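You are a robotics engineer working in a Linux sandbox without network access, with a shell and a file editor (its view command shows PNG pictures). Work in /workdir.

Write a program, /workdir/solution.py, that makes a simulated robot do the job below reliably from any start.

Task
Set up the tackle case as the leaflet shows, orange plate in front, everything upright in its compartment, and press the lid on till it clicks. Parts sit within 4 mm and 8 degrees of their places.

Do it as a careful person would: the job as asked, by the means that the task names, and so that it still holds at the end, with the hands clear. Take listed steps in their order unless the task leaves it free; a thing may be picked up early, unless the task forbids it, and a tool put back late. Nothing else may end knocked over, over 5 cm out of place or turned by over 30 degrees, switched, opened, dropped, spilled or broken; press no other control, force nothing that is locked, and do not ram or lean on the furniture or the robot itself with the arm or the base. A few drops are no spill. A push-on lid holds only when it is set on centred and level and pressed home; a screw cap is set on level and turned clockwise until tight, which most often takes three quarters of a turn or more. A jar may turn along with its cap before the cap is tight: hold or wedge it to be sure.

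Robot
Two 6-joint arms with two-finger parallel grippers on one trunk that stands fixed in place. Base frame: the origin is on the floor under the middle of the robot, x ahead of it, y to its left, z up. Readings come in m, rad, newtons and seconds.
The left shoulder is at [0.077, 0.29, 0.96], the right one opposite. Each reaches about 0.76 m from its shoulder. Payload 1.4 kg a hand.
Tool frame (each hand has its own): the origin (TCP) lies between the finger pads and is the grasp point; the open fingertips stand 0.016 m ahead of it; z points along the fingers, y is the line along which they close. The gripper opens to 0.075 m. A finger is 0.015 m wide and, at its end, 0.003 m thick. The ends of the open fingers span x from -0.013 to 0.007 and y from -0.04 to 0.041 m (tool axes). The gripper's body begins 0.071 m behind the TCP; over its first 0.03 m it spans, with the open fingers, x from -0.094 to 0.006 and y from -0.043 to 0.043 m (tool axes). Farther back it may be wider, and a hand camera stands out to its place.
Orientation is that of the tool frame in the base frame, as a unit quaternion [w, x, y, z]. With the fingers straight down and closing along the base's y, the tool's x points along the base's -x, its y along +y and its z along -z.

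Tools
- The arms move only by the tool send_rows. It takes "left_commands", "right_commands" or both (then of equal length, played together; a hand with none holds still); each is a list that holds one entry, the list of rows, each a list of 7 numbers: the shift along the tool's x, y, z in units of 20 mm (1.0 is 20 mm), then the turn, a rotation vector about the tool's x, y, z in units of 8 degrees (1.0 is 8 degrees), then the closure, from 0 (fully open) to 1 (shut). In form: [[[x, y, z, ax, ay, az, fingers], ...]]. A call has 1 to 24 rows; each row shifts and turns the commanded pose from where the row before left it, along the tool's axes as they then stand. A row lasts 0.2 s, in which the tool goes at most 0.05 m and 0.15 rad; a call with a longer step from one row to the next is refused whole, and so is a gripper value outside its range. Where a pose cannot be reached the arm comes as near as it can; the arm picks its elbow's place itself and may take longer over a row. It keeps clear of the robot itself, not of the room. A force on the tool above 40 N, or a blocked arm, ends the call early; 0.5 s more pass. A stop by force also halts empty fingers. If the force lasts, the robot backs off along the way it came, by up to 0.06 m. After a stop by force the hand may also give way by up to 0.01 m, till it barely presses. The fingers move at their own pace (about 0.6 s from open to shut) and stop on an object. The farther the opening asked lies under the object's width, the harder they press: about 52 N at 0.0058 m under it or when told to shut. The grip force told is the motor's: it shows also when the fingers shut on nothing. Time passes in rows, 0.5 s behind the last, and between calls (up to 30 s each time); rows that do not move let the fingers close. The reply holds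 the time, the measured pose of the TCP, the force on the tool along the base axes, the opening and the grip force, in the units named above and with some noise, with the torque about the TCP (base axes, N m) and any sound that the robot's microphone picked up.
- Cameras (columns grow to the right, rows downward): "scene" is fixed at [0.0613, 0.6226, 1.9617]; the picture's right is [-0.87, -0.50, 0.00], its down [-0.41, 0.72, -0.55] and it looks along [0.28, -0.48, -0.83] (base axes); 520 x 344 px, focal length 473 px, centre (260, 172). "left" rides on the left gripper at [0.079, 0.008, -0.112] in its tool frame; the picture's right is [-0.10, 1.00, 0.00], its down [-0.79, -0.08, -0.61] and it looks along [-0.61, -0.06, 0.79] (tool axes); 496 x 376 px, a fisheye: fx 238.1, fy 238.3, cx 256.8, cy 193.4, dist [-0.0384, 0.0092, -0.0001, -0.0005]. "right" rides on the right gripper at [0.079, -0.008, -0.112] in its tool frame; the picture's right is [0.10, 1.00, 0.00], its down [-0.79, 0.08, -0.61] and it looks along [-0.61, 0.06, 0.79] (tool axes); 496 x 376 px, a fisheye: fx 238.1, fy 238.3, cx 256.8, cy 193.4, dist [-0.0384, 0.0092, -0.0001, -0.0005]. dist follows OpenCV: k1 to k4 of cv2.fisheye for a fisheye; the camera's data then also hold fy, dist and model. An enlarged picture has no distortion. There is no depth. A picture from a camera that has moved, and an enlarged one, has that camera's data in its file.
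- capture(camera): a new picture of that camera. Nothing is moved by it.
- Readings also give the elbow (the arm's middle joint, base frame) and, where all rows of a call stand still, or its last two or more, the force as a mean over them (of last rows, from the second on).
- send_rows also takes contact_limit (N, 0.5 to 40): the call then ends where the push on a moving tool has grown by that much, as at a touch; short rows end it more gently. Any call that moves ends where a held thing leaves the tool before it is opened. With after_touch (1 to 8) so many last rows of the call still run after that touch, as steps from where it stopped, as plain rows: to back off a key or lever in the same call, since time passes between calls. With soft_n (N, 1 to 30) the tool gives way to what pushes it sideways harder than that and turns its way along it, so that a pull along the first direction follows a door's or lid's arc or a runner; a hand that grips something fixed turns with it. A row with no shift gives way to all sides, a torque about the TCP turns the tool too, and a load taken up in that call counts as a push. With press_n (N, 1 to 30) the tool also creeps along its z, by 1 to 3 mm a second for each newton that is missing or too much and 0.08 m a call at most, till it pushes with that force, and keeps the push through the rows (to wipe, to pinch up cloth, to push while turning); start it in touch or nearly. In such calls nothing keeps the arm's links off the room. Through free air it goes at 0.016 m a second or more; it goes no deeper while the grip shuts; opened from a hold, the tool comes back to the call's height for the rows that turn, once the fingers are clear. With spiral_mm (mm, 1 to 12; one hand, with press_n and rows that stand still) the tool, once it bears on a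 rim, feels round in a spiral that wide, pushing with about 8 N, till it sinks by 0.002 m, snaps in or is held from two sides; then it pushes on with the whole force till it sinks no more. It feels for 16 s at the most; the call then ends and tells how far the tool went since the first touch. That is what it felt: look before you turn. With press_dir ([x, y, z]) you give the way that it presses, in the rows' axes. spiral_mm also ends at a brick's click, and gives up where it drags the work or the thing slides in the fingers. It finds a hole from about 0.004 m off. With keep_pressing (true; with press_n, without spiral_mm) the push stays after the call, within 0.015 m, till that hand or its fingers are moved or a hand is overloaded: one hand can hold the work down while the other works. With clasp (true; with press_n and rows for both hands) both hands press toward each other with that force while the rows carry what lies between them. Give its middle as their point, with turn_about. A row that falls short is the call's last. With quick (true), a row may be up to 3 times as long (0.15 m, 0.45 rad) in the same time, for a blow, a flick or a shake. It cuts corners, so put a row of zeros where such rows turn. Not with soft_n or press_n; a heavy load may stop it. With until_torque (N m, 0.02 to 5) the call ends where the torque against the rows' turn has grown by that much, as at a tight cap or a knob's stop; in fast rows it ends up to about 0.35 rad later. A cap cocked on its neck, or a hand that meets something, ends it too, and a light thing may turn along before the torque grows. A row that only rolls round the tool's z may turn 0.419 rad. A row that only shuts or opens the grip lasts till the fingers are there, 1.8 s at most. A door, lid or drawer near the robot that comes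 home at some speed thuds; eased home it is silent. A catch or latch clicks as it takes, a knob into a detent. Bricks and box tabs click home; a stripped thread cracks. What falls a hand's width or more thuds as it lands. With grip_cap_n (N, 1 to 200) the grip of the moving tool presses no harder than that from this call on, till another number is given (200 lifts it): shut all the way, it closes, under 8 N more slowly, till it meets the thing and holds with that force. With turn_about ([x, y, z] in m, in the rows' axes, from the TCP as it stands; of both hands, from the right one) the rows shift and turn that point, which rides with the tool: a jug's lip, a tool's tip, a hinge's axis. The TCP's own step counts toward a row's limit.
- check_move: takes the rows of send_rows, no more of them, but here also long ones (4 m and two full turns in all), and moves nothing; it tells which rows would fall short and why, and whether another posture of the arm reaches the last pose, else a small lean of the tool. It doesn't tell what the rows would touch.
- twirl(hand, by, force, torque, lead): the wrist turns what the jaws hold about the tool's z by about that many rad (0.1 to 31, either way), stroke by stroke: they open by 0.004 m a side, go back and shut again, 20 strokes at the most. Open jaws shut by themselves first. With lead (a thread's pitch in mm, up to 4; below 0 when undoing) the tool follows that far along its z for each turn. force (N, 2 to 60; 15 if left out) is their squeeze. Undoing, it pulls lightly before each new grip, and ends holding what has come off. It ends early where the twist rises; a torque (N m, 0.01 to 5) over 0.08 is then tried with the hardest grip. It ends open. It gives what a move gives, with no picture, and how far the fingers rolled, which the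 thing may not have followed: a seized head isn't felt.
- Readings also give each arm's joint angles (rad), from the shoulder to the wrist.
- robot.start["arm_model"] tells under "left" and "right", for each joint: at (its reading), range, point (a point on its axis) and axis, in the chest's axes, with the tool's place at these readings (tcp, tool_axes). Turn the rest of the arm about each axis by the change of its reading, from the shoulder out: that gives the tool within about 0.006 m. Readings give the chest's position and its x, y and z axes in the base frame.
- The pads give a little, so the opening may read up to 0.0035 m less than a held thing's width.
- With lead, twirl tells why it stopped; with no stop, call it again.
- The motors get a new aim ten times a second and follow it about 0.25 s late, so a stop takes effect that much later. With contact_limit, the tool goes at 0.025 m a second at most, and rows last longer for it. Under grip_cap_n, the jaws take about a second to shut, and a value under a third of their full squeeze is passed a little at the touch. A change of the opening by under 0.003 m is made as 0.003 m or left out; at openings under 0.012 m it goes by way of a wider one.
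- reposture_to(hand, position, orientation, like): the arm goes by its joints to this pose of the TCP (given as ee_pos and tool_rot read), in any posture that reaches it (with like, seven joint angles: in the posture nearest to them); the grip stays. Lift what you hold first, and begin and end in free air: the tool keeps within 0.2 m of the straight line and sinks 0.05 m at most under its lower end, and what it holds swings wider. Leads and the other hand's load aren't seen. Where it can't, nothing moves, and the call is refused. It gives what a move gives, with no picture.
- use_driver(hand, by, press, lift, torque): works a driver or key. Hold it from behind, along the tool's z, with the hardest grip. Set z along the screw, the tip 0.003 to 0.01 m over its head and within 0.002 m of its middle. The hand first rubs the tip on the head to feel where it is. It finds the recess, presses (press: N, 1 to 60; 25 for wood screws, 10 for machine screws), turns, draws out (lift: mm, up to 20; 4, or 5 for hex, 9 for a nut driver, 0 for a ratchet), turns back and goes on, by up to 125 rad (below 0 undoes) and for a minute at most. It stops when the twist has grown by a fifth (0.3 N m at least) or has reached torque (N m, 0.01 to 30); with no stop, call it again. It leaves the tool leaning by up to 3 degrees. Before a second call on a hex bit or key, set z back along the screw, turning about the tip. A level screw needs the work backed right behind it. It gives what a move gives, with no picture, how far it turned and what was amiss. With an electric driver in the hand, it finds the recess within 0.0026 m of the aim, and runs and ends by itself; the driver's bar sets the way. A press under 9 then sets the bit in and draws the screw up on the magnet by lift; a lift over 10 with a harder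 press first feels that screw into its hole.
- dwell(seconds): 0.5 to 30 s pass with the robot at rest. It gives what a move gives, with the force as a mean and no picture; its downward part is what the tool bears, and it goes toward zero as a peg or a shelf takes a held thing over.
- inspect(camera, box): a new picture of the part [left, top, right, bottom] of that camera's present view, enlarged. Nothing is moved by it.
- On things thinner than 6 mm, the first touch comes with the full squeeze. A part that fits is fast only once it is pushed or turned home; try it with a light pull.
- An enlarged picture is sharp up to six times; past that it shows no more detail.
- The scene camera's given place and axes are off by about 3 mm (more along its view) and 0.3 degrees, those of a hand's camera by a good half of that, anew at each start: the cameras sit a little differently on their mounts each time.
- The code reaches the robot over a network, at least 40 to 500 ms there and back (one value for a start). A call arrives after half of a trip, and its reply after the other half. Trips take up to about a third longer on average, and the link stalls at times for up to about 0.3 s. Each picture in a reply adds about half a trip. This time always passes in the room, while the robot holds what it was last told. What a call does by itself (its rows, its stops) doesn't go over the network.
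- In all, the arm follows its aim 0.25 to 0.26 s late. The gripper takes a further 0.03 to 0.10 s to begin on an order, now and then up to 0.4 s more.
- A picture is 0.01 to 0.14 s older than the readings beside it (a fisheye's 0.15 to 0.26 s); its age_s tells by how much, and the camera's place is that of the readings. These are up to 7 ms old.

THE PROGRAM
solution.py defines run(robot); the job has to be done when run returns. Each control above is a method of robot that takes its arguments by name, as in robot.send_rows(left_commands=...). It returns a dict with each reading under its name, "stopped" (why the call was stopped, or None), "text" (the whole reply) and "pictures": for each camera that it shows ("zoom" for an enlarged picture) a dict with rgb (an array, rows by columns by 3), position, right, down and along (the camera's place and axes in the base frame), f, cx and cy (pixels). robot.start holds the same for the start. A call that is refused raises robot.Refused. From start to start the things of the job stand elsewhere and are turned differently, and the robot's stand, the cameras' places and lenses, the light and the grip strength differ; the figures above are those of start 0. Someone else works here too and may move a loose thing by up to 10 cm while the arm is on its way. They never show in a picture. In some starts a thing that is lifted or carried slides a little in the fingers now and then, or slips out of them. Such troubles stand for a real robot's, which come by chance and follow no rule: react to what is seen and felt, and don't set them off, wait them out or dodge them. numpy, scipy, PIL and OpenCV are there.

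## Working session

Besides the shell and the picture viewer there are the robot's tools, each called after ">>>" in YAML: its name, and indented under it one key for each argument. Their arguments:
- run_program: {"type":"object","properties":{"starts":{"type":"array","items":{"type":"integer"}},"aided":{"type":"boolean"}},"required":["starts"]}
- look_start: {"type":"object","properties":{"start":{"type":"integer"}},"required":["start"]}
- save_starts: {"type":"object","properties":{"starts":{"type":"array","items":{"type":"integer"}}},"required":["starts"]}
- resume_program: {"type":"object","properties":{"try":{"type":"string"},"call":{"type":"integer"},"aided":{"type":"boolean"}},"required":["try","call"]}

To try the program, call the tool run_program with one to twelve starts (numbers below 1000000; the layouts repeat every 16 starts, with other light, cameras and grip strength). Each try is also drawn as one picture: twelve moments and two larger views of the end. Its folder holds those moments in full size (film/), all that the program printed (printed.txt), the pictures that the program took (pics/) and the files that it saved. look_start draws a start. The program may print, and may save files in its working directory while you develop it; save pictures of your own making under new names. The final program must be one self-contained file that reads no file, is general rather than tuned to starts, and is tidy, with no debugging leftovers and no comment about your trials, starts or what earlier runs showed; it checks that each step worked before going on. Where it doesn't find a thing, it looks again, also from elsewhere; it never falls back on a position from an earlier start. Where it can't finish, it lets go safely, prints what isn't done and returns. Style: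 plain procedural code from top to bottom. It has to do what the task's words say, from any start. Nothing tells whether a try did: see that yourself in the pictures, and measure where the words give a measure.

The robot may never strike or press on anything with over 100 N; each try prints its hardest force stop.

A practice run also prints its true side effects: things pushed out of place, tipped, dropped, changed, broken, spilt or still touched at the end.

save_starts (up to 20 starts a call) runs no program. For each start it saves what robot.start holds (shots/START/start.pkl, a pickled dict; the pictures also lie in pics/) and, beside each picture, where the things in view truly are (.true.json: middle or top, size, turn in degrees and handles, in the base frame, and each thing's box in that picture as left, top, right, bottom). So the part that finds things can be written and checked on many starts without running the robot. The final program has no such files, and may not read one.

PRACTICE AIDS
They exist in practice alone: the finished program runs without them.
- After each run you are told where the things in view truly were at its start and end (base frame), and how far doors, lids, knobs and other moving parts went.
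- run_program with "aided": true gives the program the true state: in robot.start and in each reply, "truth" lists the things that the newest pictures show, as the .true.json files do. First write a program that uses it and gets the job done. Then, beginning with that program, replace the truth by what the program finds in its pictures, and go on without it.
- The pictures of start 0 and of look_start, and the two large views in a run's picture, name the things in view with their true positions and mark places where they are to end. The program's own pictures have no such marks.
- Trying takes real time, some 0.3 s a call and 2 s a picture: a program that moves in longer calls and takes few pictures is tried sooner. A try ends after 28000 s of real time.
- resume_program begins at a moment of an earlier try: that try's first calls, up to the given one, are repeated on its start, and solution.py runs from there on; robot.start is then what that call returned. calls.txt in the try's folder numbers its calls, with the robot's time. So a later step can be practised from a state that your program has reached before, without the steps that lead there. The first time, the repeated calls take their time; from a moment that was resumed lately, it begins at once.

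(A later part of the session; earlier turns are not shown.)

View /workdir/runs/085_start254/film.png

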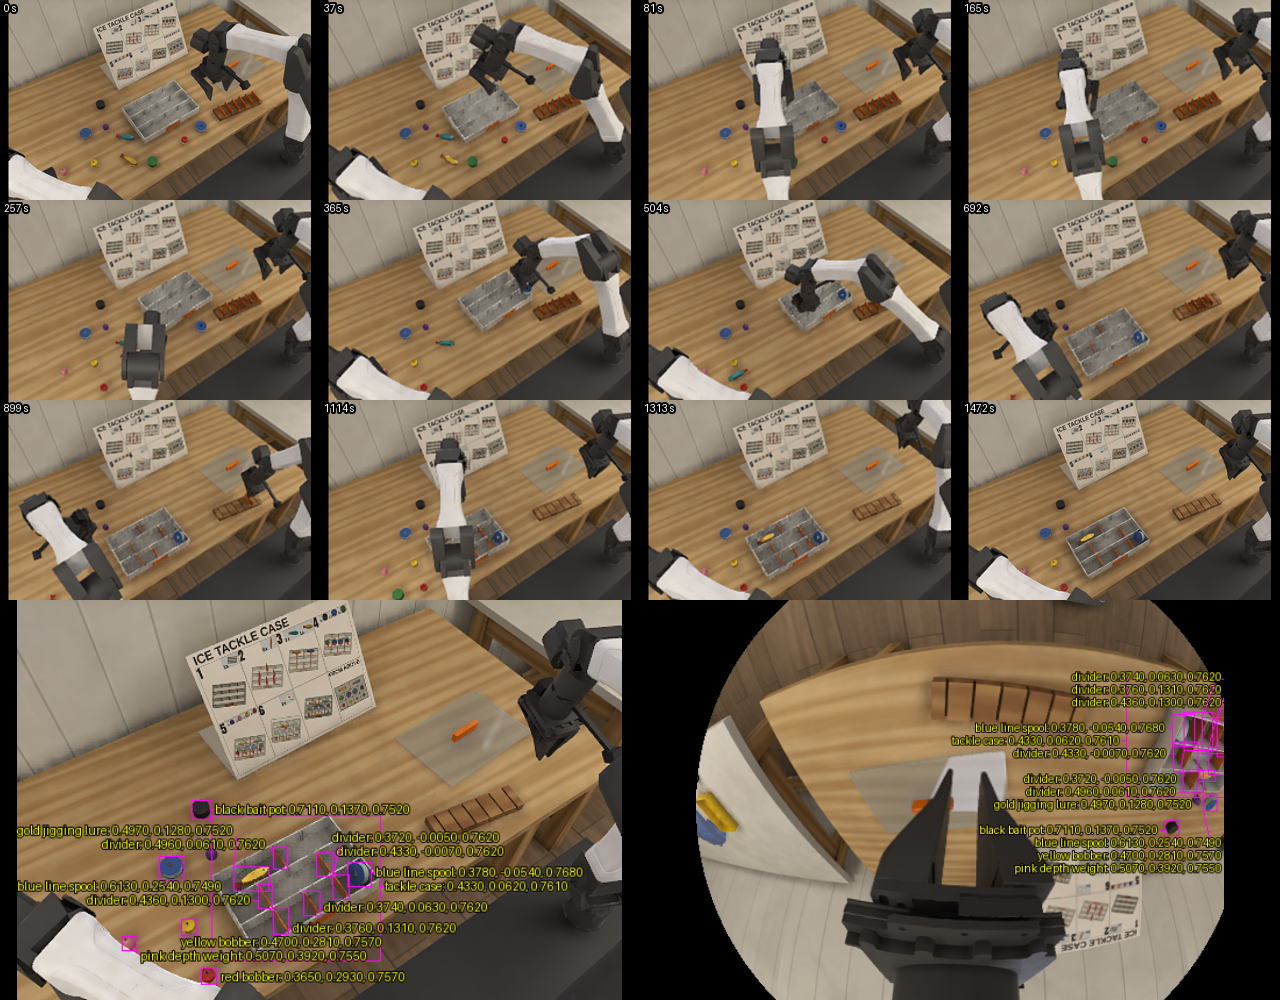

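```bash
cd /workdir; cat src/a_base.py
```

```text
"""Sets up the tackle case as the leaflet shows and presses its lid on.

Lengths are in metres. The world frame is the robot's base frame, raised so that the table top is z = 0.
The case frame has x towards the back row (the orange plate is at -x) and y to the left.
"""
from itertools import islice
from types import SimpleNamespace

import cv2
import numpy as np
from scipy import ndimage
from scipy.spatial.transform import Rotation

DEG = np.pi / 180
inv = np.linalg.inv
norm = np.linalg.norm


class Unfinished(Exception):
    """A step could not be done."""


class Slipped(Exception):
    """What a hand held has left its fingers; the argument is its arm."""


# ---------------------------------------------------------------- poses

def about(axis, angle):
    """Rotation matrices about a coordinate axis."""
    angle = np.asarray(angle, float)
    R = np.zeros(angle.shape + (3, 3))
    i, j = (axis + 1) % 3, (axis + 2) % 3
    R[..., axis, axis] = 1
    R[..., i, i] = R[..., j, j] = np.cos(angle)
    R[..., j, i], R[..., i, j] = np.sin(angle), -np.sin(angle)
    return R


def pose(point, R=np.eye(3)):
    point = np.asarray(point, float)
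    T = np.zeros(np.broadcast_shapes(point.shape[:-1], R.shape[:-2]) + (4, 4))
    T[..., :3, :3], T[..., :3, 3], T[..., 3, 3] = R, point, 1
    return T


def flat(x, y, yaw=0.0, z=0.0):
    """Pose of something that stands level."""
    return pose(np.stack(np.broadcast_arrays(x, y, z), -1), about(2, yaw))


def nudge(step):
    """Pose from a shift and a rotation vector."""
    step = np.array(step, float)
    return pose(step[..., :3], Rotation.from_rotvec(step[..., 3:]).as_matrix())


def offset(T):
    """Shift and rotation vector of a pose."""
    return np.concatenate([T[..., :3, 3], Rotation.from_matrix(T[..., :3, :3]).as_rotvec()], -1)


def gap(A, B):
    """Shift and turn from B to A, in world axes."""
    turn = Rotation.from_matrix(A[..., :3, :3] @ B[:3, :3].T).as_rotvec()
    return np.concatenate([A[..., :3, 3] - B[:3, 3], turn], -1)


def apart(A, B, shift, turn):
    """Whether two poses differ by more than that shift or turn."""
    return np.any(np.abs(gap(A, B)) > np.repeat([shift, turn], 3), -1)


def apply(T, points):
    return points @ np.swapaxes(T[..., :3, :3], -1, -2) + T[..., None, :3, 3]


def raised(T, height):
    return pose([0, 0, height]) @ T


def heading(T):
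    return np.arctan2(T[..., 1, 0], T[..., 0, 0])


def wrap(angle, period=2 * np.pi):
    return (angle + period / 2) % period - period / 2


def attitude(yaw, lean, tip=0.0):
    """Tool axes: the fingers point down, lean towards yaw and close across it."""
    return about(2, yaw) @ about(0, tip) @ about(1, np.pi - np.asarray(lean))


def grid(*axes):
    return np.stack(np.meshgrid(*axes, indexing="ij"), -1).reshape(-1, len(axes))


# ---------------------------------------------------------------- arms

JOINTS = [0, 1, 3, 4, 5, 6]
JOINT_ZERO = np.array([0, 0, 0, 0, np.pi / 2, 0])
JOINT_LOW = np.array([-1.6, -1.0, 0.42, -1.41, -1.35, -1.93])
JOINT_HIGH = np.array([1.6, 1.9, 2.8, 1.41, 1.35, 1.93])
FRICTION_LAG = np.array([0.0042, 0.014, 0.0075, 0.006, 0.0065, 0.006])
BIAS_LIMIT = np.array([0.009, 0.025, 0.025, 0.017, 0.009, 0.009])
FULL_OPENING = 0.075
TABLE_GUESS = 0.74
BACKLASH = np.array([0.0027, 0.0002, 0.0009, 0.001, 0.0003, 0.0011])
TYPICAL_SAG = np.array([0.025, 0.019, 0.031])

# Why an arm is not where it is read: joint offsets, sag, the stand of its base, the seat of its camera, and
# a rest that wanders with the posture. One Kalman filter holds these for both arms, and the case's x, y, yaw.
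OFFSETS, SAG, STAND, MOUNT, WANDER = slice(0, 6), slice(6, 9), slice(9, 15), slice(15, 21), slice(21, 27)
ERROR_SPREAD = 0.001 * np.array([9, 11, 9, 45, 22, 40, 8, 8, 8, 14, 3, 1, 3, 9, 0.1,
                                 1.1, 1.1, 2.8, 2.2, 2.2, 2.2, 0.6, 0.6, 0.6, 1.2, 1.2, 1.2])
CASE_STATE = slice(54, 57)


def read_pose(reply, hand):
    turn = Rotation.from_quat(np.roll(reply[hand + "_tool_rot"], -1))
    return pose(reply[hand + "_ee_pos"], turn.as_matrix())


def camera_pose(picture):
    axes = np.stack([picture["right"], picture["down"], picture["along"]], 1)
    return pose(picture["position"], Rotation.from_matrix(axes).as_matrix())


def make_arm(start, hand):
    """Link lengths and camera mount of one arm, from the robot's own description."""
    model = start["arm_model"][hand]
    side = 1 if hand == "left" else -1
    sign = np.array([-side, 1, 1, 1, -side, -side])
    point = np.array(model["point"])[JOINTS]
    at = (np.array(model["at"])[JOINTS] - JOINT_ZERO) * sign
    axis = np.array(model["axis"][5])
    wrist = point[4] + axis * ((point[5] - point[4]) @ axis)
    bones = np.diff([point[1], point[2], point[3], wrist], axis=0)
    links = norm(bones, axis=1)
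    mount = inv(read_pose(start, hand)) @ camera_pose(start["pictures"][hand])
    return SimpleNamespace(
        hand=hand, side=side, sign=sign, links=links, mount=mount,
        base=np.r_[point[0, :2], point[1, 2]] + start["chest position"], jut=norm(point[1, :2] - point[0, :2]),
        crook=at[2] - np.arccos(bones[0] @ bones[1] / links[0] / links[1]),
        tcp=np.array(model["tool_axes"]) @ (model["tcp"] - wrist), lens=start["pictures"][hand],
        errors=np.arange(27) + 27 * (side < 0), q=at, aim=at, bias=np.zeros(6),
        link=at, way=np.zeros(6), closure=0.0, width=FULL_OPENING, in_step=False, held=None, cast=0, post=None)


def link_angles(arm, q):
    return np.cumsum(q[..., 1:4], -1) - [0, arm.crook, 0]


def forward(arm, q):
    """Tool pose at joint angles q."""
    angles = link_angles(arm, q)
    out, up = arm.jut + np.sin(angles) @ arm.links, np.cos(angles) @ arm.links
    R = about(2, q[..., 0]) @ about(1, angles[..., 2]) @ about(0, q[..., 4]) @ about(2, q[..., 5])
    wrist = arm.base + np.stack([out * np.cos(q[..., 0]), out * np.sin(q[..., 0]), up], -1)
    return pose(wrist + R @ arm.tcp, R)


def inverse(arm, T, least_elbow=0.0):
    """Joint angles for tool poses T. Rather than bend the elbow less than that, the tool falls short at its height."""
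    wrist = T[..., :3, 3] - T[..., :3, :3] @ arm.tcp - arm.base
    azimuth = np.arctan2(wrist[..., 1], wrist[..., 0])
    M = about(2, -azimuth) @ T[..., :3, :3]
    pitch = np.arctan2(M[..., 0, 2], M[..., 2, 2]) % (2 * np.pi)
    upper, fore, last = arm.links
    out = np.hypot(wrist[..., 0], wrist[..., 1]) - arm.jut - last * np.sin(pitch)
    up = wrist[..., 2] - last * np.cos(pitch)
    span = upper ** 2 + fore ** 2 + 2 * upper * fore * np.cos(np.maximum(least_elbow - arm.crook, 0))
    out = np.minimum(out, np.sqrt(np.maximum(span - up ** 2, 0)))
    bend = np.arccos(np.clip((out ** 2 + up ** 2 - upper ** 2 - fore ** 2) / (2 * upper * fore), -1, 1))
    shoulder = np.arctan2(out, up) - np.arctan2(fore * np.sin(bend), upper + fore * np.cos(bend))
    elbow = bend + arm.crook
    return np.stack([azimuth, shoulder, elbow, pitch - shoulder - elbow,
                     -np.arcsin(np.clip(M[..., 1, 2], -1, 1)), np.arctan2(M[..., 1, 0], M[..., 1, 1])], -1)


def joint_error(arm, q, way, errors):
    """True minus read joint angles, after moving that way."""
    levers = np.sin(link_angles(arm, q)) * (arm.links + [0, 0, 0.056]) @ np.tri(3)
    return errors[..., OFFSETS] + ((TYPICAL_SAG + errors[..., SAG]) * levers) @ np.eye(6)[1:4] - BACKLASH * way


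def stand(arm, errors):
    return pose(arm.base) @ nudge(errors[..., STAND]) @ pose(-arm.base)


def tool_pose(w, arm, state=None):
    """Where the tool truly is."""
    errors = (w.state if state is None else state)[..., arm.errors]
    q = arm.q + joint_error(arm, arm.q, arm.way, errors)
    return stand(arm, errors) @ forward(arm, q) @ nudge(errors[..., WANDER])


def eye_pose(w, arm, state=None):
    """Where the hand's camera truly is."""
    errors = (w.state if state is None else state)[..., arm.errors]
    return tool_pose(w, arm, state) @ arm.mount @ nudge(errors[..., MOUNT])


def joints_for(w, arm, T, way=0):
    """Joint readings at which the tool truly is at T."""
    errors = w.state[arm.errors]
    q = inverse(arm, inv(stand(arm, errors)) @ T @ inv(nudge(errors[WANDER])))
    return q - joint_error(arm, q - errors[OFFSETS], way, errors)


def case_pose(w, state=None):
    return flat(*np.moveaxis((w.state if state is None else state)[..., CASE_STATE], -1, 0))


def loosen_case(w, shift, turn):
    """Admits that the case may have moved by about that much."""
    w.spread[CASE_STATE, CASE_STATE] += np.diag([shift, shift, turn]) ** 2


def correct(w, misses, noise):
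    """Kalman update that brings misses(state) towards zero; misses takes a stack of states."""
    state = w.state
    for _ in range(3):
        miss, H = slopes(misses, state)
        gain = w.spread @ H.T @ inv(H @ w.spread @ H.T + noise)
        state = w.state - gain @ (miss + H @ (w.state - state))
    keep = np.eye(len(state)) - gain @ H
    w.state, w.spread = state, keep @ w.spread @ keep.T + gain @ noise @ gain.T


def slopes(function, x):
    values = function(np.vstack([x, x + 1e-6 * np.eye(len(x))]))
    return values[0], (values[1:] - values[0]).T / 1e-6


def note_posture(w, arm, q, tool):
    """Takes joint readings, refined by the finer reading of the tool's pose."""
    miss, J = slopes(lambda q: gap(forward(arm, q), tool) * np.repeat([1, 0.25], 3), q)
    q = q - np.linalg.solve(J.T @ J + 0.0003 * np.eye(6), J.T @ miss)
    keep, wander = np.exp(-norm(q - arm.q) / 1.5), arm.errors[WANDER]
    w.state[wander] *= keep
    w.spread[wander] *= keep
    w.spread[:, wander] *= keep
    w.spread[wander, wander] += (1 - keep ** 2) * ERROR_SPREAD[WANDER] ** 2
    arm.q, arm.link = q, np.clip(arm.link, q - BACKLASH, q + BACKLASH)
    arm.way = (q - arm.link) / BACKLASH


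def take_readings(w, reply):
    for arm in w.arms:
        q = (np.array(reply[arm.hand + "_joint angles"])[JOINTS] - JOINT_ZERO) * arm.sign
        note_posture(w, arm, q, read_pose(reply, arm.hand))
        arm.width = reply[arm.hand + "_gripper_width"]


def begin(robot):
    """All that is known of the world, w. It is upset once anything has fallen. It grows restless, and varies its
    choices, as a step is repeated. The table reaches from edge to back."""
    arms = [make_arm(robot.start, hand) for hand in ("left", "right")]
    w = SimpleNamespace(
        robot=robot, arms=arms, places=leaflet(), things=[], rack=[], tried=[], heard="",
        upset=False, restless=0, random=np.random.default_rng(0), edge=0.24, back=None, middle=None, stand=None,
        state=np.zeros(57), spread=np.diag(np.r_[ERROR_SPREAD, ERROR_SPREAD, 0.1, 0.1, 1]) ** 2)
    heights = [arm.errors[STAND][2] for arm in arms]
    w.state[heights] = -TABLE_GUESS
    w.spread[np.ix_(heights, heights)] += 0.003 ** 2
    take_readings(w, robot.start)
    return w


# ---------------------------------------------------------------- motion

def send(w, arm, aims, rest=1, **options):
    """Commands the arm through joint aims, then rests some rows. Tells whether it ran to the end."""
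    rows, T = [], forward(arm, arm.aim)
    for aim in np.clip(aims, JOINT_LOW, JOINT_HIGH):
        step = gap(forward(arm, aim), T)
        stride = np.clip(0.25 * (min(aim[2], arm.aim[2]) - arm.crook), 0.04, 0.125)
        count = int(max(norm(step[:3]) / 0.042, norm(step[3:]) / 0.125, abs(aim[2] - arm.aim[2]) / stride)) + 1
        for U in forward(arm, np.linspace(arm.aim, aim, count + 1)[1:]):
            rows.append([*(offset(inv(T) @ U) / np.repeat([0.02, 8 * DEG], 3)), arm.closure])
            T = U
        arm.aim = aim
    rows += [[0] * 6 + [arm.closure]] * rest
    for part in np.array_split(np.array(rows, float), (len(rows) + 23) // 24):
        reply = w.robot.send_rows(**{arm.hand + "_commands": [part.tolist()]}, **options)
        take_readings(w, reply)
        w.heard += reply.get("heard") or ""
        stopped = reply["stopped"] or "out of reach" in reply["text"] or arm.q[2] < arm.crook
        if stopped:
            for each in w.arms:
                each.aim, each.in_step = each.q, False
        if arm.held and arm.width < arm.held.sort.thinnest:
            raise Slipped(arm)
        if stopped:
            return False
    return True


def drive(w, arm, path, free, **options):
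    """Runs the joints through a path, aiming past their friction. A move in free air teaches the aims' bias."""
    aims, last, way = [], arm.q, np.zeros(6)
    for q in path:
        moves = np.abs(q - last) > 0.0005
        reverses = moves & (way * (q - last) < 0)
        arm.link = np.where(reverses, np.clip(arm.link, last - BACKLASH, last + BACKLASH), arm.link)
        way, last = np.where(moves, np.sign(q - last), way), np.where(moves, q, last)
        aims.append(q + arm.bias + way * FRICTION_LAG)
    done = send(w, arm, aims, **options)
    if done and free:
        short = np.abs(way) * np.clip(path[-1] - arm.q, -0.02, 0.02)
        arm.bias = np.clip(arm.bias + 0.22 * short, -BIAS_LIMIT, BIAS_LIMIT)
    return done


def glide(w, arm, *targets, pace=0.03, free=True, **options):
    """Moves the tool in straight lines through true poses. A load that is level at both ends stays level."""
    path, start = [], arm.q
    for T in targets:
        goal = joints_for(w, arm, T, arm.way)
        goal = np.clip(joints_for(w, arm, T, np.where(np.abs(goal - start) > 0.001, np.sign(goal - start), arm.way)),
                       JOINT_LOW, JOINT_HIGH)
        A, B = forward(arm, start), forward(arm, goal)
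        length = max(norm(B[:3, 3] - A[:3, 3]), 0.3 * np.abs(goal - start).max())
        share = np.sin(np.linspace(0, np.pi / 2, int(1.4 * length / pace) + 3)[1:])[:, None]
        joints = start + share * (goal - start)
        poses = forward(arm, joints)
        poses[:, :3, 3] = A[:3, 3] + share * (B - A)[:3, 3]
        if arm.held:
            first, up = (A @ arm.held.pose)[:3, 2], (poses @ arm.held.pose)[:, :3, 2]
            levelling = Rotation.from_rotvec(np.cross(up, first + share * (up[-1] - first)))
            poses[:, :3, :3] = levelling.as_matrix() @ poses[:, :3, :3]
        path += list(inverse(arm, poses, np.minimum(joints[:, 2], 1.0)))
        start = goal
    return drive(w, arm, path, free, **options)


def inch(w, arm, T, slack=0.0004, pace=0.006, free=True, **options):
    """A short move to a true pose. A joint that would gain less than slack stays at rest, held by its friction."""
    need = joints_for(w, arm, T, arm.way) - arm.q
    J = slopes(lambda q: gap(forward(arm, q), forward(arm, arm.q)) * np.repeat([1, 0.06], 3), arm.q)[1]
    chosen = grid(*[[0, 1]] * 6)
    steps = np.linalg.pinv(J * chosen[:, None]) @ J @ need * chosen
    step = steps[np.argmin((((steps - need) @ J.T) ** 2).sum(1) + slack ** 2 * chosen.sum(1))]
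    play = BACKLASH * (np.sign(step) - arm.way) * (step != 0)
    share = np.linspace(0, 1, int(norm(J[:3] @ step) / pace) + 2)[1:, None]
    return drive(w, arm, arm.q + play + share * step, free, **options)


def get_in_step(w, arm):
    """Rows are relative, so after a stop the command is pinned to a known pose again. Needs free air.
    An elbow that has snapped through comes back when the arm rises with its wrist bent to the stop."""
    for _ in range(4):
        if arm.q[2] < arm.crook:
            send(w, arm, [np.r_[arm.q[0], 0.75, 0.9, JOINT_HIGH[3], arm.q[4:]]])
    if not arm.in_step:
        arm.aim = np.clip(arm.q, JOINT_LOW + 0.05, JOINT_HIGH - 0.05)
        T = forward(arm, arm.aim)
        like = np.insert(arm.aim * arm.sign + JOINT_ZERO, 2, 0)
        turn = np.roll(Rotation.from_matrix(T[:3, :3]).as_quat(), 1)
        take_readings(w, w.robot.reposture_to(hand=arm.hand, position=T[:3, 3].tolist(),
                                              orientation=turn.tolist(), like=like.tolist()))
        arm.in_step = True


def set_opening(w, arm, width):
    """Moves the fingers to that opening, with the joints left at rest, and waits until they are there."""
    arm.closure = float(np.clip(1 - width / FULL_OPENING, 0, 1))
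    for _ in range(4):
        send(w, arm, [arm.q + arm.bias if arm.in_step else arm.aim])
        if abs(arm.width - width) < 0.002:
            break


def squeeze(w, arm, force):
    """Shuts the fingers with that force and returns the opening."""
    arm.closure = 1.0
    send(w, arm, [arm.aim], rest=3, grip_cap_n=force)
    return arm.width
```

```bash
cd /workdir; cat src/d_plan.py
```

```text
# ---------------------------------------------------------------- room for the hand

TRAVEL_HEIGHT, RELEASE_GAP, WALL_OPENING = 0.062, 0.002, 0.02
RACK_CELL = (0.035, 0.019)
UNDERSIDE = np.array([[0.007, 0, -0.01], [0.007, 0, -0.04], [0.007, 0, -0.07], [0.05, 0, -0.108], [0.095, 0, -0.115]])


def prism(T, half, top, rounding=0.0):
    """An upright obstacle whose footprint is a box with rounded corners."""
    return [*T[:2, 3], heading(T), *half, rounding, top]


def prisms_of(sort, T):
    body = prism(T, sort.half, T[2, 3] + sort.height, sort.half[1] if not sort.symmetry else 0)
    return [body, prism(T, LID_HALF, T[2, 3] + LID_TOP)] if sort is LID else [body]


def case_prisms(case, places):
    """The walls and ribs of the case at that pose, and what is in those places."""
    rows = ROW * np.arange(-1.5, 2)
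    boxes = [(x, 0, WALL / 2, CASE_HALF[1]) for x in rows]
    boxes += [(0, side * (CASE_HALF[1] - WALL / 2), CASE_HALF[0], WALL / 2) for side in (-1, 1)]
    boxes += [(x, y, 0.0055, 0.004) for x, y in grid(rows, SLOT_PITCH * np.arange(-1, 2))]
    walls = [prism(case @ flat(x, y), half, RIM) for x, y, *half in boxes]
    return walls + [row for each in places for row in prisms_of(each.sort, case @ each.pose)]


def table_prisms(w, skip=None):
    """The rack and the loose things."""
    rack = [prism(T, RACK_CELL, RACK_TOP) for T in w.rack]
    return rack + [row for thing in w.things if thing is not skip for row in prisms_of(thing.sort, thing.pose)]


def obstacles(w, skip=None):
    return case_prisms(case_pose(w), [each for each in w.places if each.filled]) + table_prisms(w, skip)


def clearance(points, prisms):
    """Least distance of each set of points from the obstacles; below zero inside one."""
    least = np.full(points.shape[:-1], 0.06)
    low = points[..., 2] < RIM + 0.02
    near, found = points[low], least[low]
    for x, y, yaw, half_x, half_y, rounding, top in prisms:
        beyond = np.abs((near[:, :2] - [x, y]) @ about(2, yaw)[:2, :2]) - [half_x - rounding, half_y - rounding]
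        beside = norm(np.maximum(beyond, 0), axis=1) + np.minimum(np.maximum(*beyond.T), 0) - rounding
        found = np.minimum(found, np.maximum(beside, near[:, 2] - top))
    least[low] = found
    return least.min(-1)


def touching(w, sort, T):
    """The other small parts that a thing at pose T would touch, or nearly."""
    parts = [thing for thing in small_parts(w) if thing.pose is not T]
    points = apply(T, footprint(sort.extent))
    return [thing for thing in parts if clearance(points, prisms_of(thing.sort, thing.pose)) < 0.005]


def finger_points(width):
    """Points along the edges of the fingers and over their outer faces."""
    parts = hand_parts(width)
    edges = [np.linspace(part[:4], part[4:], 21) for part in parts[:2]]
    edges += [np.linspace(part[[0, 1, 2, 3]], part[[8, 9, 4, 5]], 13) for part in parts[2:4]]
    faces = [np.linspace(edge[::2, 1], edge[::2, 3], 10)[1:-1] for edge in edges]
    return np.vstack([each.reshape(-1, 3) for each in edges + faces])


def body_points():
    """Points over the front of the hand's body and round its camera."""
    camera = hand_parts(0)[5].reshape(-1, 2, 3)[[3, 1, 0, 2]]
    ring = np.vstack([np.linspace(a, b, int(norm(b[0] - a[0]) / 0.008) + 2) for a, b in zip(camera, camera[1:])])
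    return np.vstack([np.linspace(ring[:, 0], ring[:, 1], 6).reshape(-1, 3),
                      grid(np.linspace(-0.094, 0.007, 12), np.linspace(-0.045, 0.045, 11), [-0.068])])


def hovering(T, load=np.zeros((1, 3))):
    """Tool poses above T at which the hand and the points of its load pass over everything."""
    lowest = apply(T, np.vstack([*hand_parts(0.05), load]))[..., 2].min(-1)
    return pose(np.maximum(TRAVEL_HEIGHT - lowest, 0)[..., None] * [0, 0, 1]) @ T


def strain(w, arm, T):
    """How hard tool poses are for an arm: 0 at ease, infinite out of reach."""
    q = joints_for(w, arm, T)
    room = np.minimum(q - JOINT_LOW, JOINT_HIGH - q)
    cost = (np.maximum(1 - room / [0.2, 0.2, 0.42, 0.15, 0.25, 0.2], 0) ** 2) @ [3, 3, 6, 3, 3, 3]
    off_trunk = norm(apply(T, UNDERSIDE[-1:])[..., 0, :2], axis=-1) > 0.205
    return np.where((room.min(-1) > 0.02) & off_trunk, cost + 0.3 * q[..., 4] ** 2, np.inf)


def crowding(T, width, prisms):
    """How tight it is for the hand at tool poses T with that opening: 0 with room, infinite where it hits."""
    fingers, body = apply(T, finger_points(width)), apply(T, body_points())
    lowest = np.minimum(fingers[..., 2].min(-1), body[..., 2].min(-1))
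    room = np.min([clearance(fingers, prisms), clearance(body, prisms) - 0.005, 4 * lowest - 0.004], 0)
    return np.where(room > 0.0005, 4 * np.maximum(1 - room / 0.007, 0) ** 2, np.inf)


def awkwardness(w, arm, T, width, prisms):
    """The cost of coming straight down to tool poses T."""
    cost = np.maximum(strain(w, arm, T), strain(w, arm, hovering(T)))
    cost[cost < np.inf] += crowding(T[cost < np.inf], width, prisms)
    return cost


# ---------------------------------------------------------------- grasps

PAD = pose([0, 0, -0.008])


def grips(sort):
    """Poses of the tool in a thing's frame, and what each costs."""
    leans = np.r_[-42:61:4] if sort.rightings else np.r_[-20:41:10, 15, 25, 35, 45:61:3]
    shifts = {"divider": [0], "lid": [0, -0.015, -0.028]}.get(sort.name, [0] if sort.rightings else [0, -0.006, -0.011])
    rises = [0, 0.004] if sort.height > 0.02 else [0]
    yaw, lean, shift, rise = grid([0, 180] if sort.symmetry or sort.rightings else [0], leans, shifts, rises).T
    keep = (lean > 44) | ((shift == 0) & (rise == 0))
    yaw, lean, shift, rise = yaw[keep], lean[keep], shift[keep], rise[keep]
    forth = 0.004 * sort.name.endswith("lure")
    poses = (flat(forth, 0, yaw * DEG) @ flat(shift, 0, 0, sort.grip_height + rise)
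             @ pose([0, 0, 0], attitude(0, lean * DEG)) @ PAD)
    return poses, ((lean - 15) / 25) ** 2 - 300 * shift + 200 * rise


def slants(sort, penned):
    """Turns of the tool about a thing that stands, which shutting the fingers undoes, and what each costs.
    A round part penned in the case may be gripped any way round, or pried from a wall by a tipped finger."""
    pried = penned and not sort.upright.symmetry
    if not sort.symmetry:
        twists, tips = np.arange(0, 360, 15), [0]
    elif sort.rightings:
        twists, tips = np.arange(-90, 90, 15) if pried else [0, -12, 12], [0]
    else:
        twists, tips = {"divider": ([0], [0]), "lid": ([0, -8, 8], np.r_[-32:33:8])}.get(
            sort.name, (np.r_[-45:46:15], [0, -10, 10]))
    twist, tip = grid(twists, [0, -11, 11] if pried else tips).T
    pivot = pose([0, 0, sort.grip_height - 0.008])
    tipping = flat(0, -0.00065 * tip * pried, 0, 0.00015 * np.abs(tip)) @ pivot @ pose([0, 0, 0], about(0, tip * DEG))
    return (flat(0, 0, twist * DEG) @ tipping @ inv(pivot),
            (twist / 15) ** 2 * (sort.symmetry > 0) + np.abs(tip) * (4 if pried else 1 / 6))


def opening_for(sort, gap_each_side, twist=0.0):
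    if sort.upright.symmetry:
        across = (2 * sort.half[1] + 0.022 * abs(np.sin(twist))) / abs(np.cos(twist))
    else:
        across = round(2 * norm(sort.half * [np.sin(twist), np.cos(twist)]), 4)
    return min(across + 2 * gap_each_side, FULL_OPENING)


def taking_costs(w, arm, thing, prisms):
    """Tool poses, openings and costs for taking a thing, by slant and grip. Beside a part in the case
    only the fingertips need room: the tapered fingers then ease it away from the wall."""
    sort, penned = thing.sort, in_case(w, thing.pose) and thing.sort is not LID
    (turns, turn_cost), (holds, hold_cost) = slants(sort, penned), grips(sort)
    poses = thing.pose @ turns[:, None] @ holds
    spare, short = np.interp(w.restless, [1, 3], [0.008, 0.003]), 0
    if penned:
        spare, short = (0.002 if sort.half[1] > 0.015 else 0.003), 0.009
    widths = np.array([opening_for(sort, spare, heading(turn)) for turn in turns])
    costs = np.zeros(poses.shape[:2])
    for width in set(widths):
        some = raised(poses[widths == width], short)
        between = apply(some, grid([-0.005, 0.006], np.linspace(-width, width, 25) / 2, [0.016]))
        alone = clearance(between, prisms) > 0
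        costs[widths == width] = np.where(alone, awkwardness(w, arm, some, width, prisms), np.inf)
    return poses, widths, costs + turn_cost[:, None] + hold_cost


def lays(sort):
    """Turns with which a thing may be set down, and what each costs. A lure may be tipped: it rocks upright."""
    yaws = [0] if sort.rightings else np.arange(0, 2 * np.pi, sort.symmetry or 15 * DEG)
    yaw, tip = grid(yaws, [0, -7, 7] if sort.name.endswith("lure") else [0]).T
    return flat(0, 0, yaw, 0.00012 * np.abs(tip)) @ pose([0, 0, 0], about(0, tip * DEG)), np.abs(tip)[:, None] / 3


def laying_poses(sort, T):
    """Tool poses for laying a thing at T, by turn and grip."""
    return T @ lays(sort)[0][:, None] @ grips(sort)[0]


def packing_costs(sort):
    """What each grip costs for laying a part in the case, where leaning fingers lack room and spoil the view."""
    lean = np.arccos(-grips(sort)[0][:, 2, 2]) / DEG
    if sort is DIVIDERS:
        return 0 * lean
    return np.where(lean > 36, np.inf, np.maximum(0.6 * (lean - 25) if sort is LID else 0.1 * (lean - 20), 0))


def laying_costs(w, arm, sort, goal, prisms, some):
    """The costs of laying a thing at a goal, by turn and grip; only some grips are weighed. A stretched arm
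    aims badly, so a small part is rather passed on to the other one."""
    poses = laying_poses(sort, goal)
    costs = lays(sort)[1] + np.where(some, packing_costs(sort) if in_case(w, goal) else 0 * grips(sort)[1], np.inf)
    some = costs[0] < np.inf
    if some.any():
        costs[:, some] += awkwardness(w, arm, poses[:, some], opening_for(sort, RELEASE_GAP), prisms)
        stretch = np.maximum(0.62 - joints_for(w, arm, hovering(poses[:, some]))[..., 2], 0)
        costs[:, some] += 100 * stretch * (sort not in (DIVIDERS, LID))
    return costs


def free_arms(w):
    return [arm for arm in w.arms if not arm.held]


def fetching_costs(w, arm, sort):
    """What each grip costs for getting hold of a sort of thing. Small parts can be set down on the way and
    taken anew, the lid only by the same hand, dividers not at all."""
    things, anew = [thing for thing in w.things if thing.sort is sort], grips(sort)[1] + 2
    if not things:
        return anew
    direct = max((taking_costs(w, arm, thing, [])[2].min(0) for thing in things), key=np.min)
    same_side = things[0].pose[1, 3] * arm.side > 0
    if sort is DIVIDERS or (sort is LID and not same_side):
        return direct
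    return np.minimum(direct, anew + 5 * (not same_side))


def transfers(w, thing, goals):
    """For each goal that a thing can be brought to in one grip, the easiest way to do so."""
    prisms, holds = obstacles(w, thing), grips(thing.sort)[0]
    takings = [(arm, *taking_costs(w, arm, thing, prisms)) for arm in free_arms(w)]
    for goal in goals:
        poses, plans = laying_poses(thing.sort, goal), []
        for arm, takes, widths, taking in takings:
            taking = taking + w.restless * w.random.random(taking.shape)
            laying = laying_costs(w, arm, thing.sort, goal, prisms, taking.min(0) < np.inf)
            grip = np.argmin(taking.min(0) + laying.min(0))
            slant, turn = taking[:, grip].argmin(), laying[:, grip].argmin()
            plans.append(SimpleNamespace(
                thing=thing, sort=thing.sort, goal=goal, arm=arm, cost=taking[slant, grip] + laying[turn, grip],
                approach=inv(thing.pose) @ takes[slant, grip], width=widths[slant], hold=holds[grip],
                turn=inv(goal) @ poses[turn, grip] @ inv(holds[grip])))
        if min(plan.cost for plan in plans) < np.inf:
            yield min(plans, key=lambda plan: plan.cost)


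def free_spots(w, thing, zone):
    """Poses on the table at which a thing would stand clear of the others and of a zone, and what each costs."""
    yaws = np.arange(0, 2 * np.pi if thing.sort.rightings else thing.sort.symmetry or 0.01, 45 * DEG)
    spots = flat(*grid(np.arange(0.3, 0.68, 0.03), w.middle + np.arange(-0.6, 0.61, 0.03), yaws).T)
    points = apply(spots, footprint(thing.sort.extent))
    room = clearance(points, table_prisms(w, thing) + swept([case_pose(w)]) + zone)
    costs = 3 * norm(spots[:, :2, 3] - thing.pose[:2, 3], axis=1) + 6 * np.abs(spots[:, 0, 3] - 0.4) - 20 * room
    free = (room > (0.012 if thing.sort is LID else 0.025)) & (points[..., 0].min(1) > w.edge + 0.025)
    free &= points[..., 0].max(1) < w.back - 0.05 * (thing.sort is not LID)
    return spots[free], costs[free]


def reaching_costs(w, sort, spots, turn):
    """What it costs to lay a thing on spots of the table, turned so: by arm, spot and grip."""
    poses = laying_poses(sort, (spots @ turn)[:, None, None])
    reach = np.array([strain(w, arm, raised(poses, 0.06)) for arm in w.arms])
    some = reach.min(0) < np.inf
    reach[:, some] += np.where(clearance(apply(poses[some], UNDERSIDE), swept([case_pose(w)])) > 0.003, 0, np.inf)
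    reach += crowding(laying_poses(sort, turn), opening_for(sort, RELEASE_GAP), []) + lays(sort)[1]
    return reach.min(2) + grips(sort)[1]


def detour(w, thing, zone, onward, turn=np.eye(4)):
    """The best way to lay a thing, turned so, on a free spot outside a zone, from which it could go on to the
    onward pose; or None."""
    sort, prisms, (spots, costs) = thing.sort, obstacles(w, thing), free_spots(w, thing, zone)
    if not len(spots):
        return None
    reach, spots = reaching_costs(w, sort, spots, turn), spots @ turn
    taking = np.array([taking_costs(w, arm, thing, prisms)[2].min(0) for arm in w.arms])
    if onward is not None:
        laying = np.array([laying_costs(w, arm, sort, onward, prisms, True).min(0) for arm in w.arms])
        remaining = (reach + laying[:, None]).min((0, 2))
        relaying = 6 + (reach + remaining[:, None]).min(1)
        remaining = np.minimum(remaining, (reach + relaying[:, None]).min((0, 2)))
        costs += np.minimum(remaining, 40 + 50 * norm(spots[:, :2, 3] - onward[:2, 3], axis=1))
    for T in [thing.pose] + [T for each, T in w.tried if each is sort and onward is not None]:
        costs += 10 * ~apart(spots, T, 0.04, 0.3)
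    ranks = costs + (reach + taking[:, None]).min((0, 2))
    order = [k for k in np.argsort(ranks)[:40] if ranks[k] < np.inf]
    plans = list(islice(transfers(w, thing, spots[order]), 8))
    return min(plans, key=lambda plan: plan.cost + costs[np.all(spots == plan.goal, (1, 2))][0], default=None)


def best_pull(w, arm, lid):
    """Tool poses before and after the longest free pull on the lid's handle, towards the arm; or None.
    The shut fingers reach over the handle and hook its far edge."""
    out = lid.pose[:2, 3] - arm.base[:2]
    radial, prisms = flat(*lid.pose[:2, 3], np.arctan2(out[1], out[0])), obstacles(w, lid)
    along, overhang, lean = grid([-0.028, 0, 0.028], [0.018, 0.012, 0.008], np.arange(30, 63, 2) * DEG).T
    across = 1 / np.abs((inv(lid.pose) @ radial)[:2, 0] / LID.half).max()
    tips = apply(lid.pose, np.outer(along, [1, 0, 0])) + np.outer(across + overhang, radial[:3, 0])
    tips[:, 2] = LID.height - 0.002 - np.minimum(overhang / np.tan(lean), 0.012)
    hooks = pose(tips, attitude(heading(radial), lean)) @ pose([-0.007, 0, -0.016])
    for length in np.arange(0.06, 0.01, -0.01):
        pull = pose(-length * radial[:3, 0])
        costs = awkwardness(w, arm, hooks, 0, prisms) + crowding(pull @ hooks, 0, prisms)
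        costs += 8 * lean + 20 * np.abs(along) - 250 * overhang
        if costs.min() < np.inf and clearance(apply(pull @ lid.pose, footprint(LID_HALF)), prisms) > 0.008:
            return np.array([hooks[costs.argmin()], pull @ hooks[costs.argmin()]])
    return None


# ---------------------------------------------------------------- where the case should stand

def stand_costs(w, stands):
    """For poses of the case, what it costs to fill its places and to reach past it for the things.
    The hardest steps count most."""
    total = np.zeros(len(stands))
    for index, each in enumerate(w.places):
        if each.filled:
            continue
        poses = laying_poses(each.sort, each.pose)
        inside = crowding(poses, opening_for(each.sort, RELEASE_GAP), case_prisms(np.eye(4), w.places[:index]))
        inside += packing_costs(each.sort) + lays(each.sort)[1]
        alive, options = total < np.inf, []
        for arm in w.arms:
            cost = inside - inside.min() + fetching_costs(w, arm, each.sort)
            some = cost < min(cost.min() + 7, 12)
            options.append(strain(w, arm, stands[alive, None] @ raised(hovering(poses[some]), 0.01)) + cost[some])
        total[alive] += np.hstack(options).min(1, initial=np.inf) ** 3
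    for thing in w.things:
        poses, _, cost = min((taking_costs(w, arm, thing, []) for arm in w.arms), key=lambda each: each[2].min())
        extra = np.full(len(stands), 25.0)
        for k in np.argsort(cost, None)[:12 * (cost.min() < np.inf)]:
            points = apply(poses.reshape(-1, 4, 4)[k], body_points())
            hits = (np.abs(apply(inv(stands), points[points[:, 2] < RIM + 0.008]))[..., :2] < CASE_HALF + 0.02).all(2)
            extra = np.minimum(extra, np.where(hits.any(1), np.inf, cost.flat[k] - cost.min()))
        total += extra ** 3
    return total ** (1 / 3)


def case_route(w, goal):
    """Poses of the case on its way past rack and lid: straight if it can, else sideways first; or None.
    A wide turn is made on arrival, a slight one as it goes."""
    start, share = case_pose(w), np.linspace(0, 1, 11)
    turn = wrap(heading(goal) - heading(start))
    fixed = [prism(T, RACK_CELL, 1) for T in w.rack] + [prism(thing.pose, LID_HALF, 1) for thing in loose(w, LID)]
    for haste in (1, 2, 5):
        points = start[:2, 3] + np.c_[share, np.minimum(haste * share, 1)] * (goal - start)[:2, 3]
        route = flat(*points.T, heading(start) + share * turn * (abs(turn) < 45 * DEG))
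        if abs(turn) >= 45 * DEG:
            route = np.concatenate([route, route[-1] @ flat(0, 0, np.linspace(0, turn, 19)[1:])])
        outline = apply(route, footprint(CASE_HALF))
        room = clearance(outline, fixed)
        if room.min() >= min(room[0], 0.008) and outline[..., 0].max() < max(w.back, outline[0, :, 0].max() + 0.002):
            return route
    return None


def swept(route):
    return [prism(T, CASE_HALF + 0.003, RIM) for T in route]


def blocking(w, route):
    """The small parts that the case would come close to on a route."""
    parts = [thing for thing in small_parts(w) if not in_case(w, thing.pose)]
    spots = [apply(thing.pose, footprint(thing.sort.half)) for thing in parts]
    return [thing for thing, points in zip(parts, spots)
            if clearance(points, swept(route)) < min(0.012, clearance(points, swept(route[:1])) - 0.002)]


def best_stand(w):
    """Where the case should stand, plate in front, for all its places to be within easy reach; or None."""
    case, nearest = case_pose(w), w.edge + CASE_HALF[0] + 0.005
    xs = np.arange(max(nearest - 0.015, 0.43), 0.54, 0.015)
    stands = flat(*grid(xs, np.arange(-0.16, 0.17, 0.015), np.array([-8, 0, 8]) * DEG).T)
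    stands = np.concatenate([case[None], stands]) if abs(wrap(heading(case))) < 12 * DEG else stands
    costs = stand_costs(w, stands) + 35 * wrap(heading(stands)) ** 2 + 100 * np.maximum(nearest - stands[:, 0, 3], 0)
    costs += 3 * norm(stands[:, :2, 3] - case[:2, 3], axis=1) + 1.5 * np.any(stands != case, axis=(1, 2))
    best, least = None, np.inf
    for k in np.argsort(costs):
        if costs[k] >= least:
            break
        route = case_route(w, stands[k])
        if route is not None:
            cost = costs[k] + 0.4 * len(blocking(w, route)) * np.any(stands[k] != case)
            best, least = (stands[k], cost) if cost < least else (best, least)
    return best


def best_stroke(w, route):
    """The arm and the grip on a wall that slide the case farthest along a route, and the poses that it covers."""
    long_walls = grid(ROW * np.arange(-1.5, 2), SLOT_PITCH * np.arange(-1.5, 2), [-90, 90], np.r_[-10:46:9])
    end_walls = grid(ROW * np.arange(-1, 2), np.array([-1, 1]) * (CASE_HALF[1] - WALL / 2), [0, 180], np.r_[-10:46:9])
    x, y, yaw, lean = np.vstack([long_walls, end_walls]).T
    holds = flat(x, y, yaw * DEG, RIM - 0.008) @ pose([0, 0, 0], attitude(0, lean * DEG)) @ PAD
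    best = SimpleNamespace(cost=np.inf)
    for arm in free_arms(w):
        strains = np.array([strain(w, arm, raised(T @ holds, 0.02)) for T in route])
        strains[0] = awkwardness(w, arm, route[0] @ holds, WALL_OPENING, obstacles(w))
        strains = np.maximum.accumulate(strains) + 20 * np.hypot(x, y) + ((lean - 10) / 25) ** 2
        costs = strains[1:] + np.linspace(15, 0, len(route))[1:, None]
        steps, grip = np.unravel_index(costs.argmin(), costs.shape)
        if costs.min() < best.cost:
            best = SimpleNamespace(cost=costs.min(), arm=arm, hold=holds[grip], route=route[:steps + 2])
    return best
```

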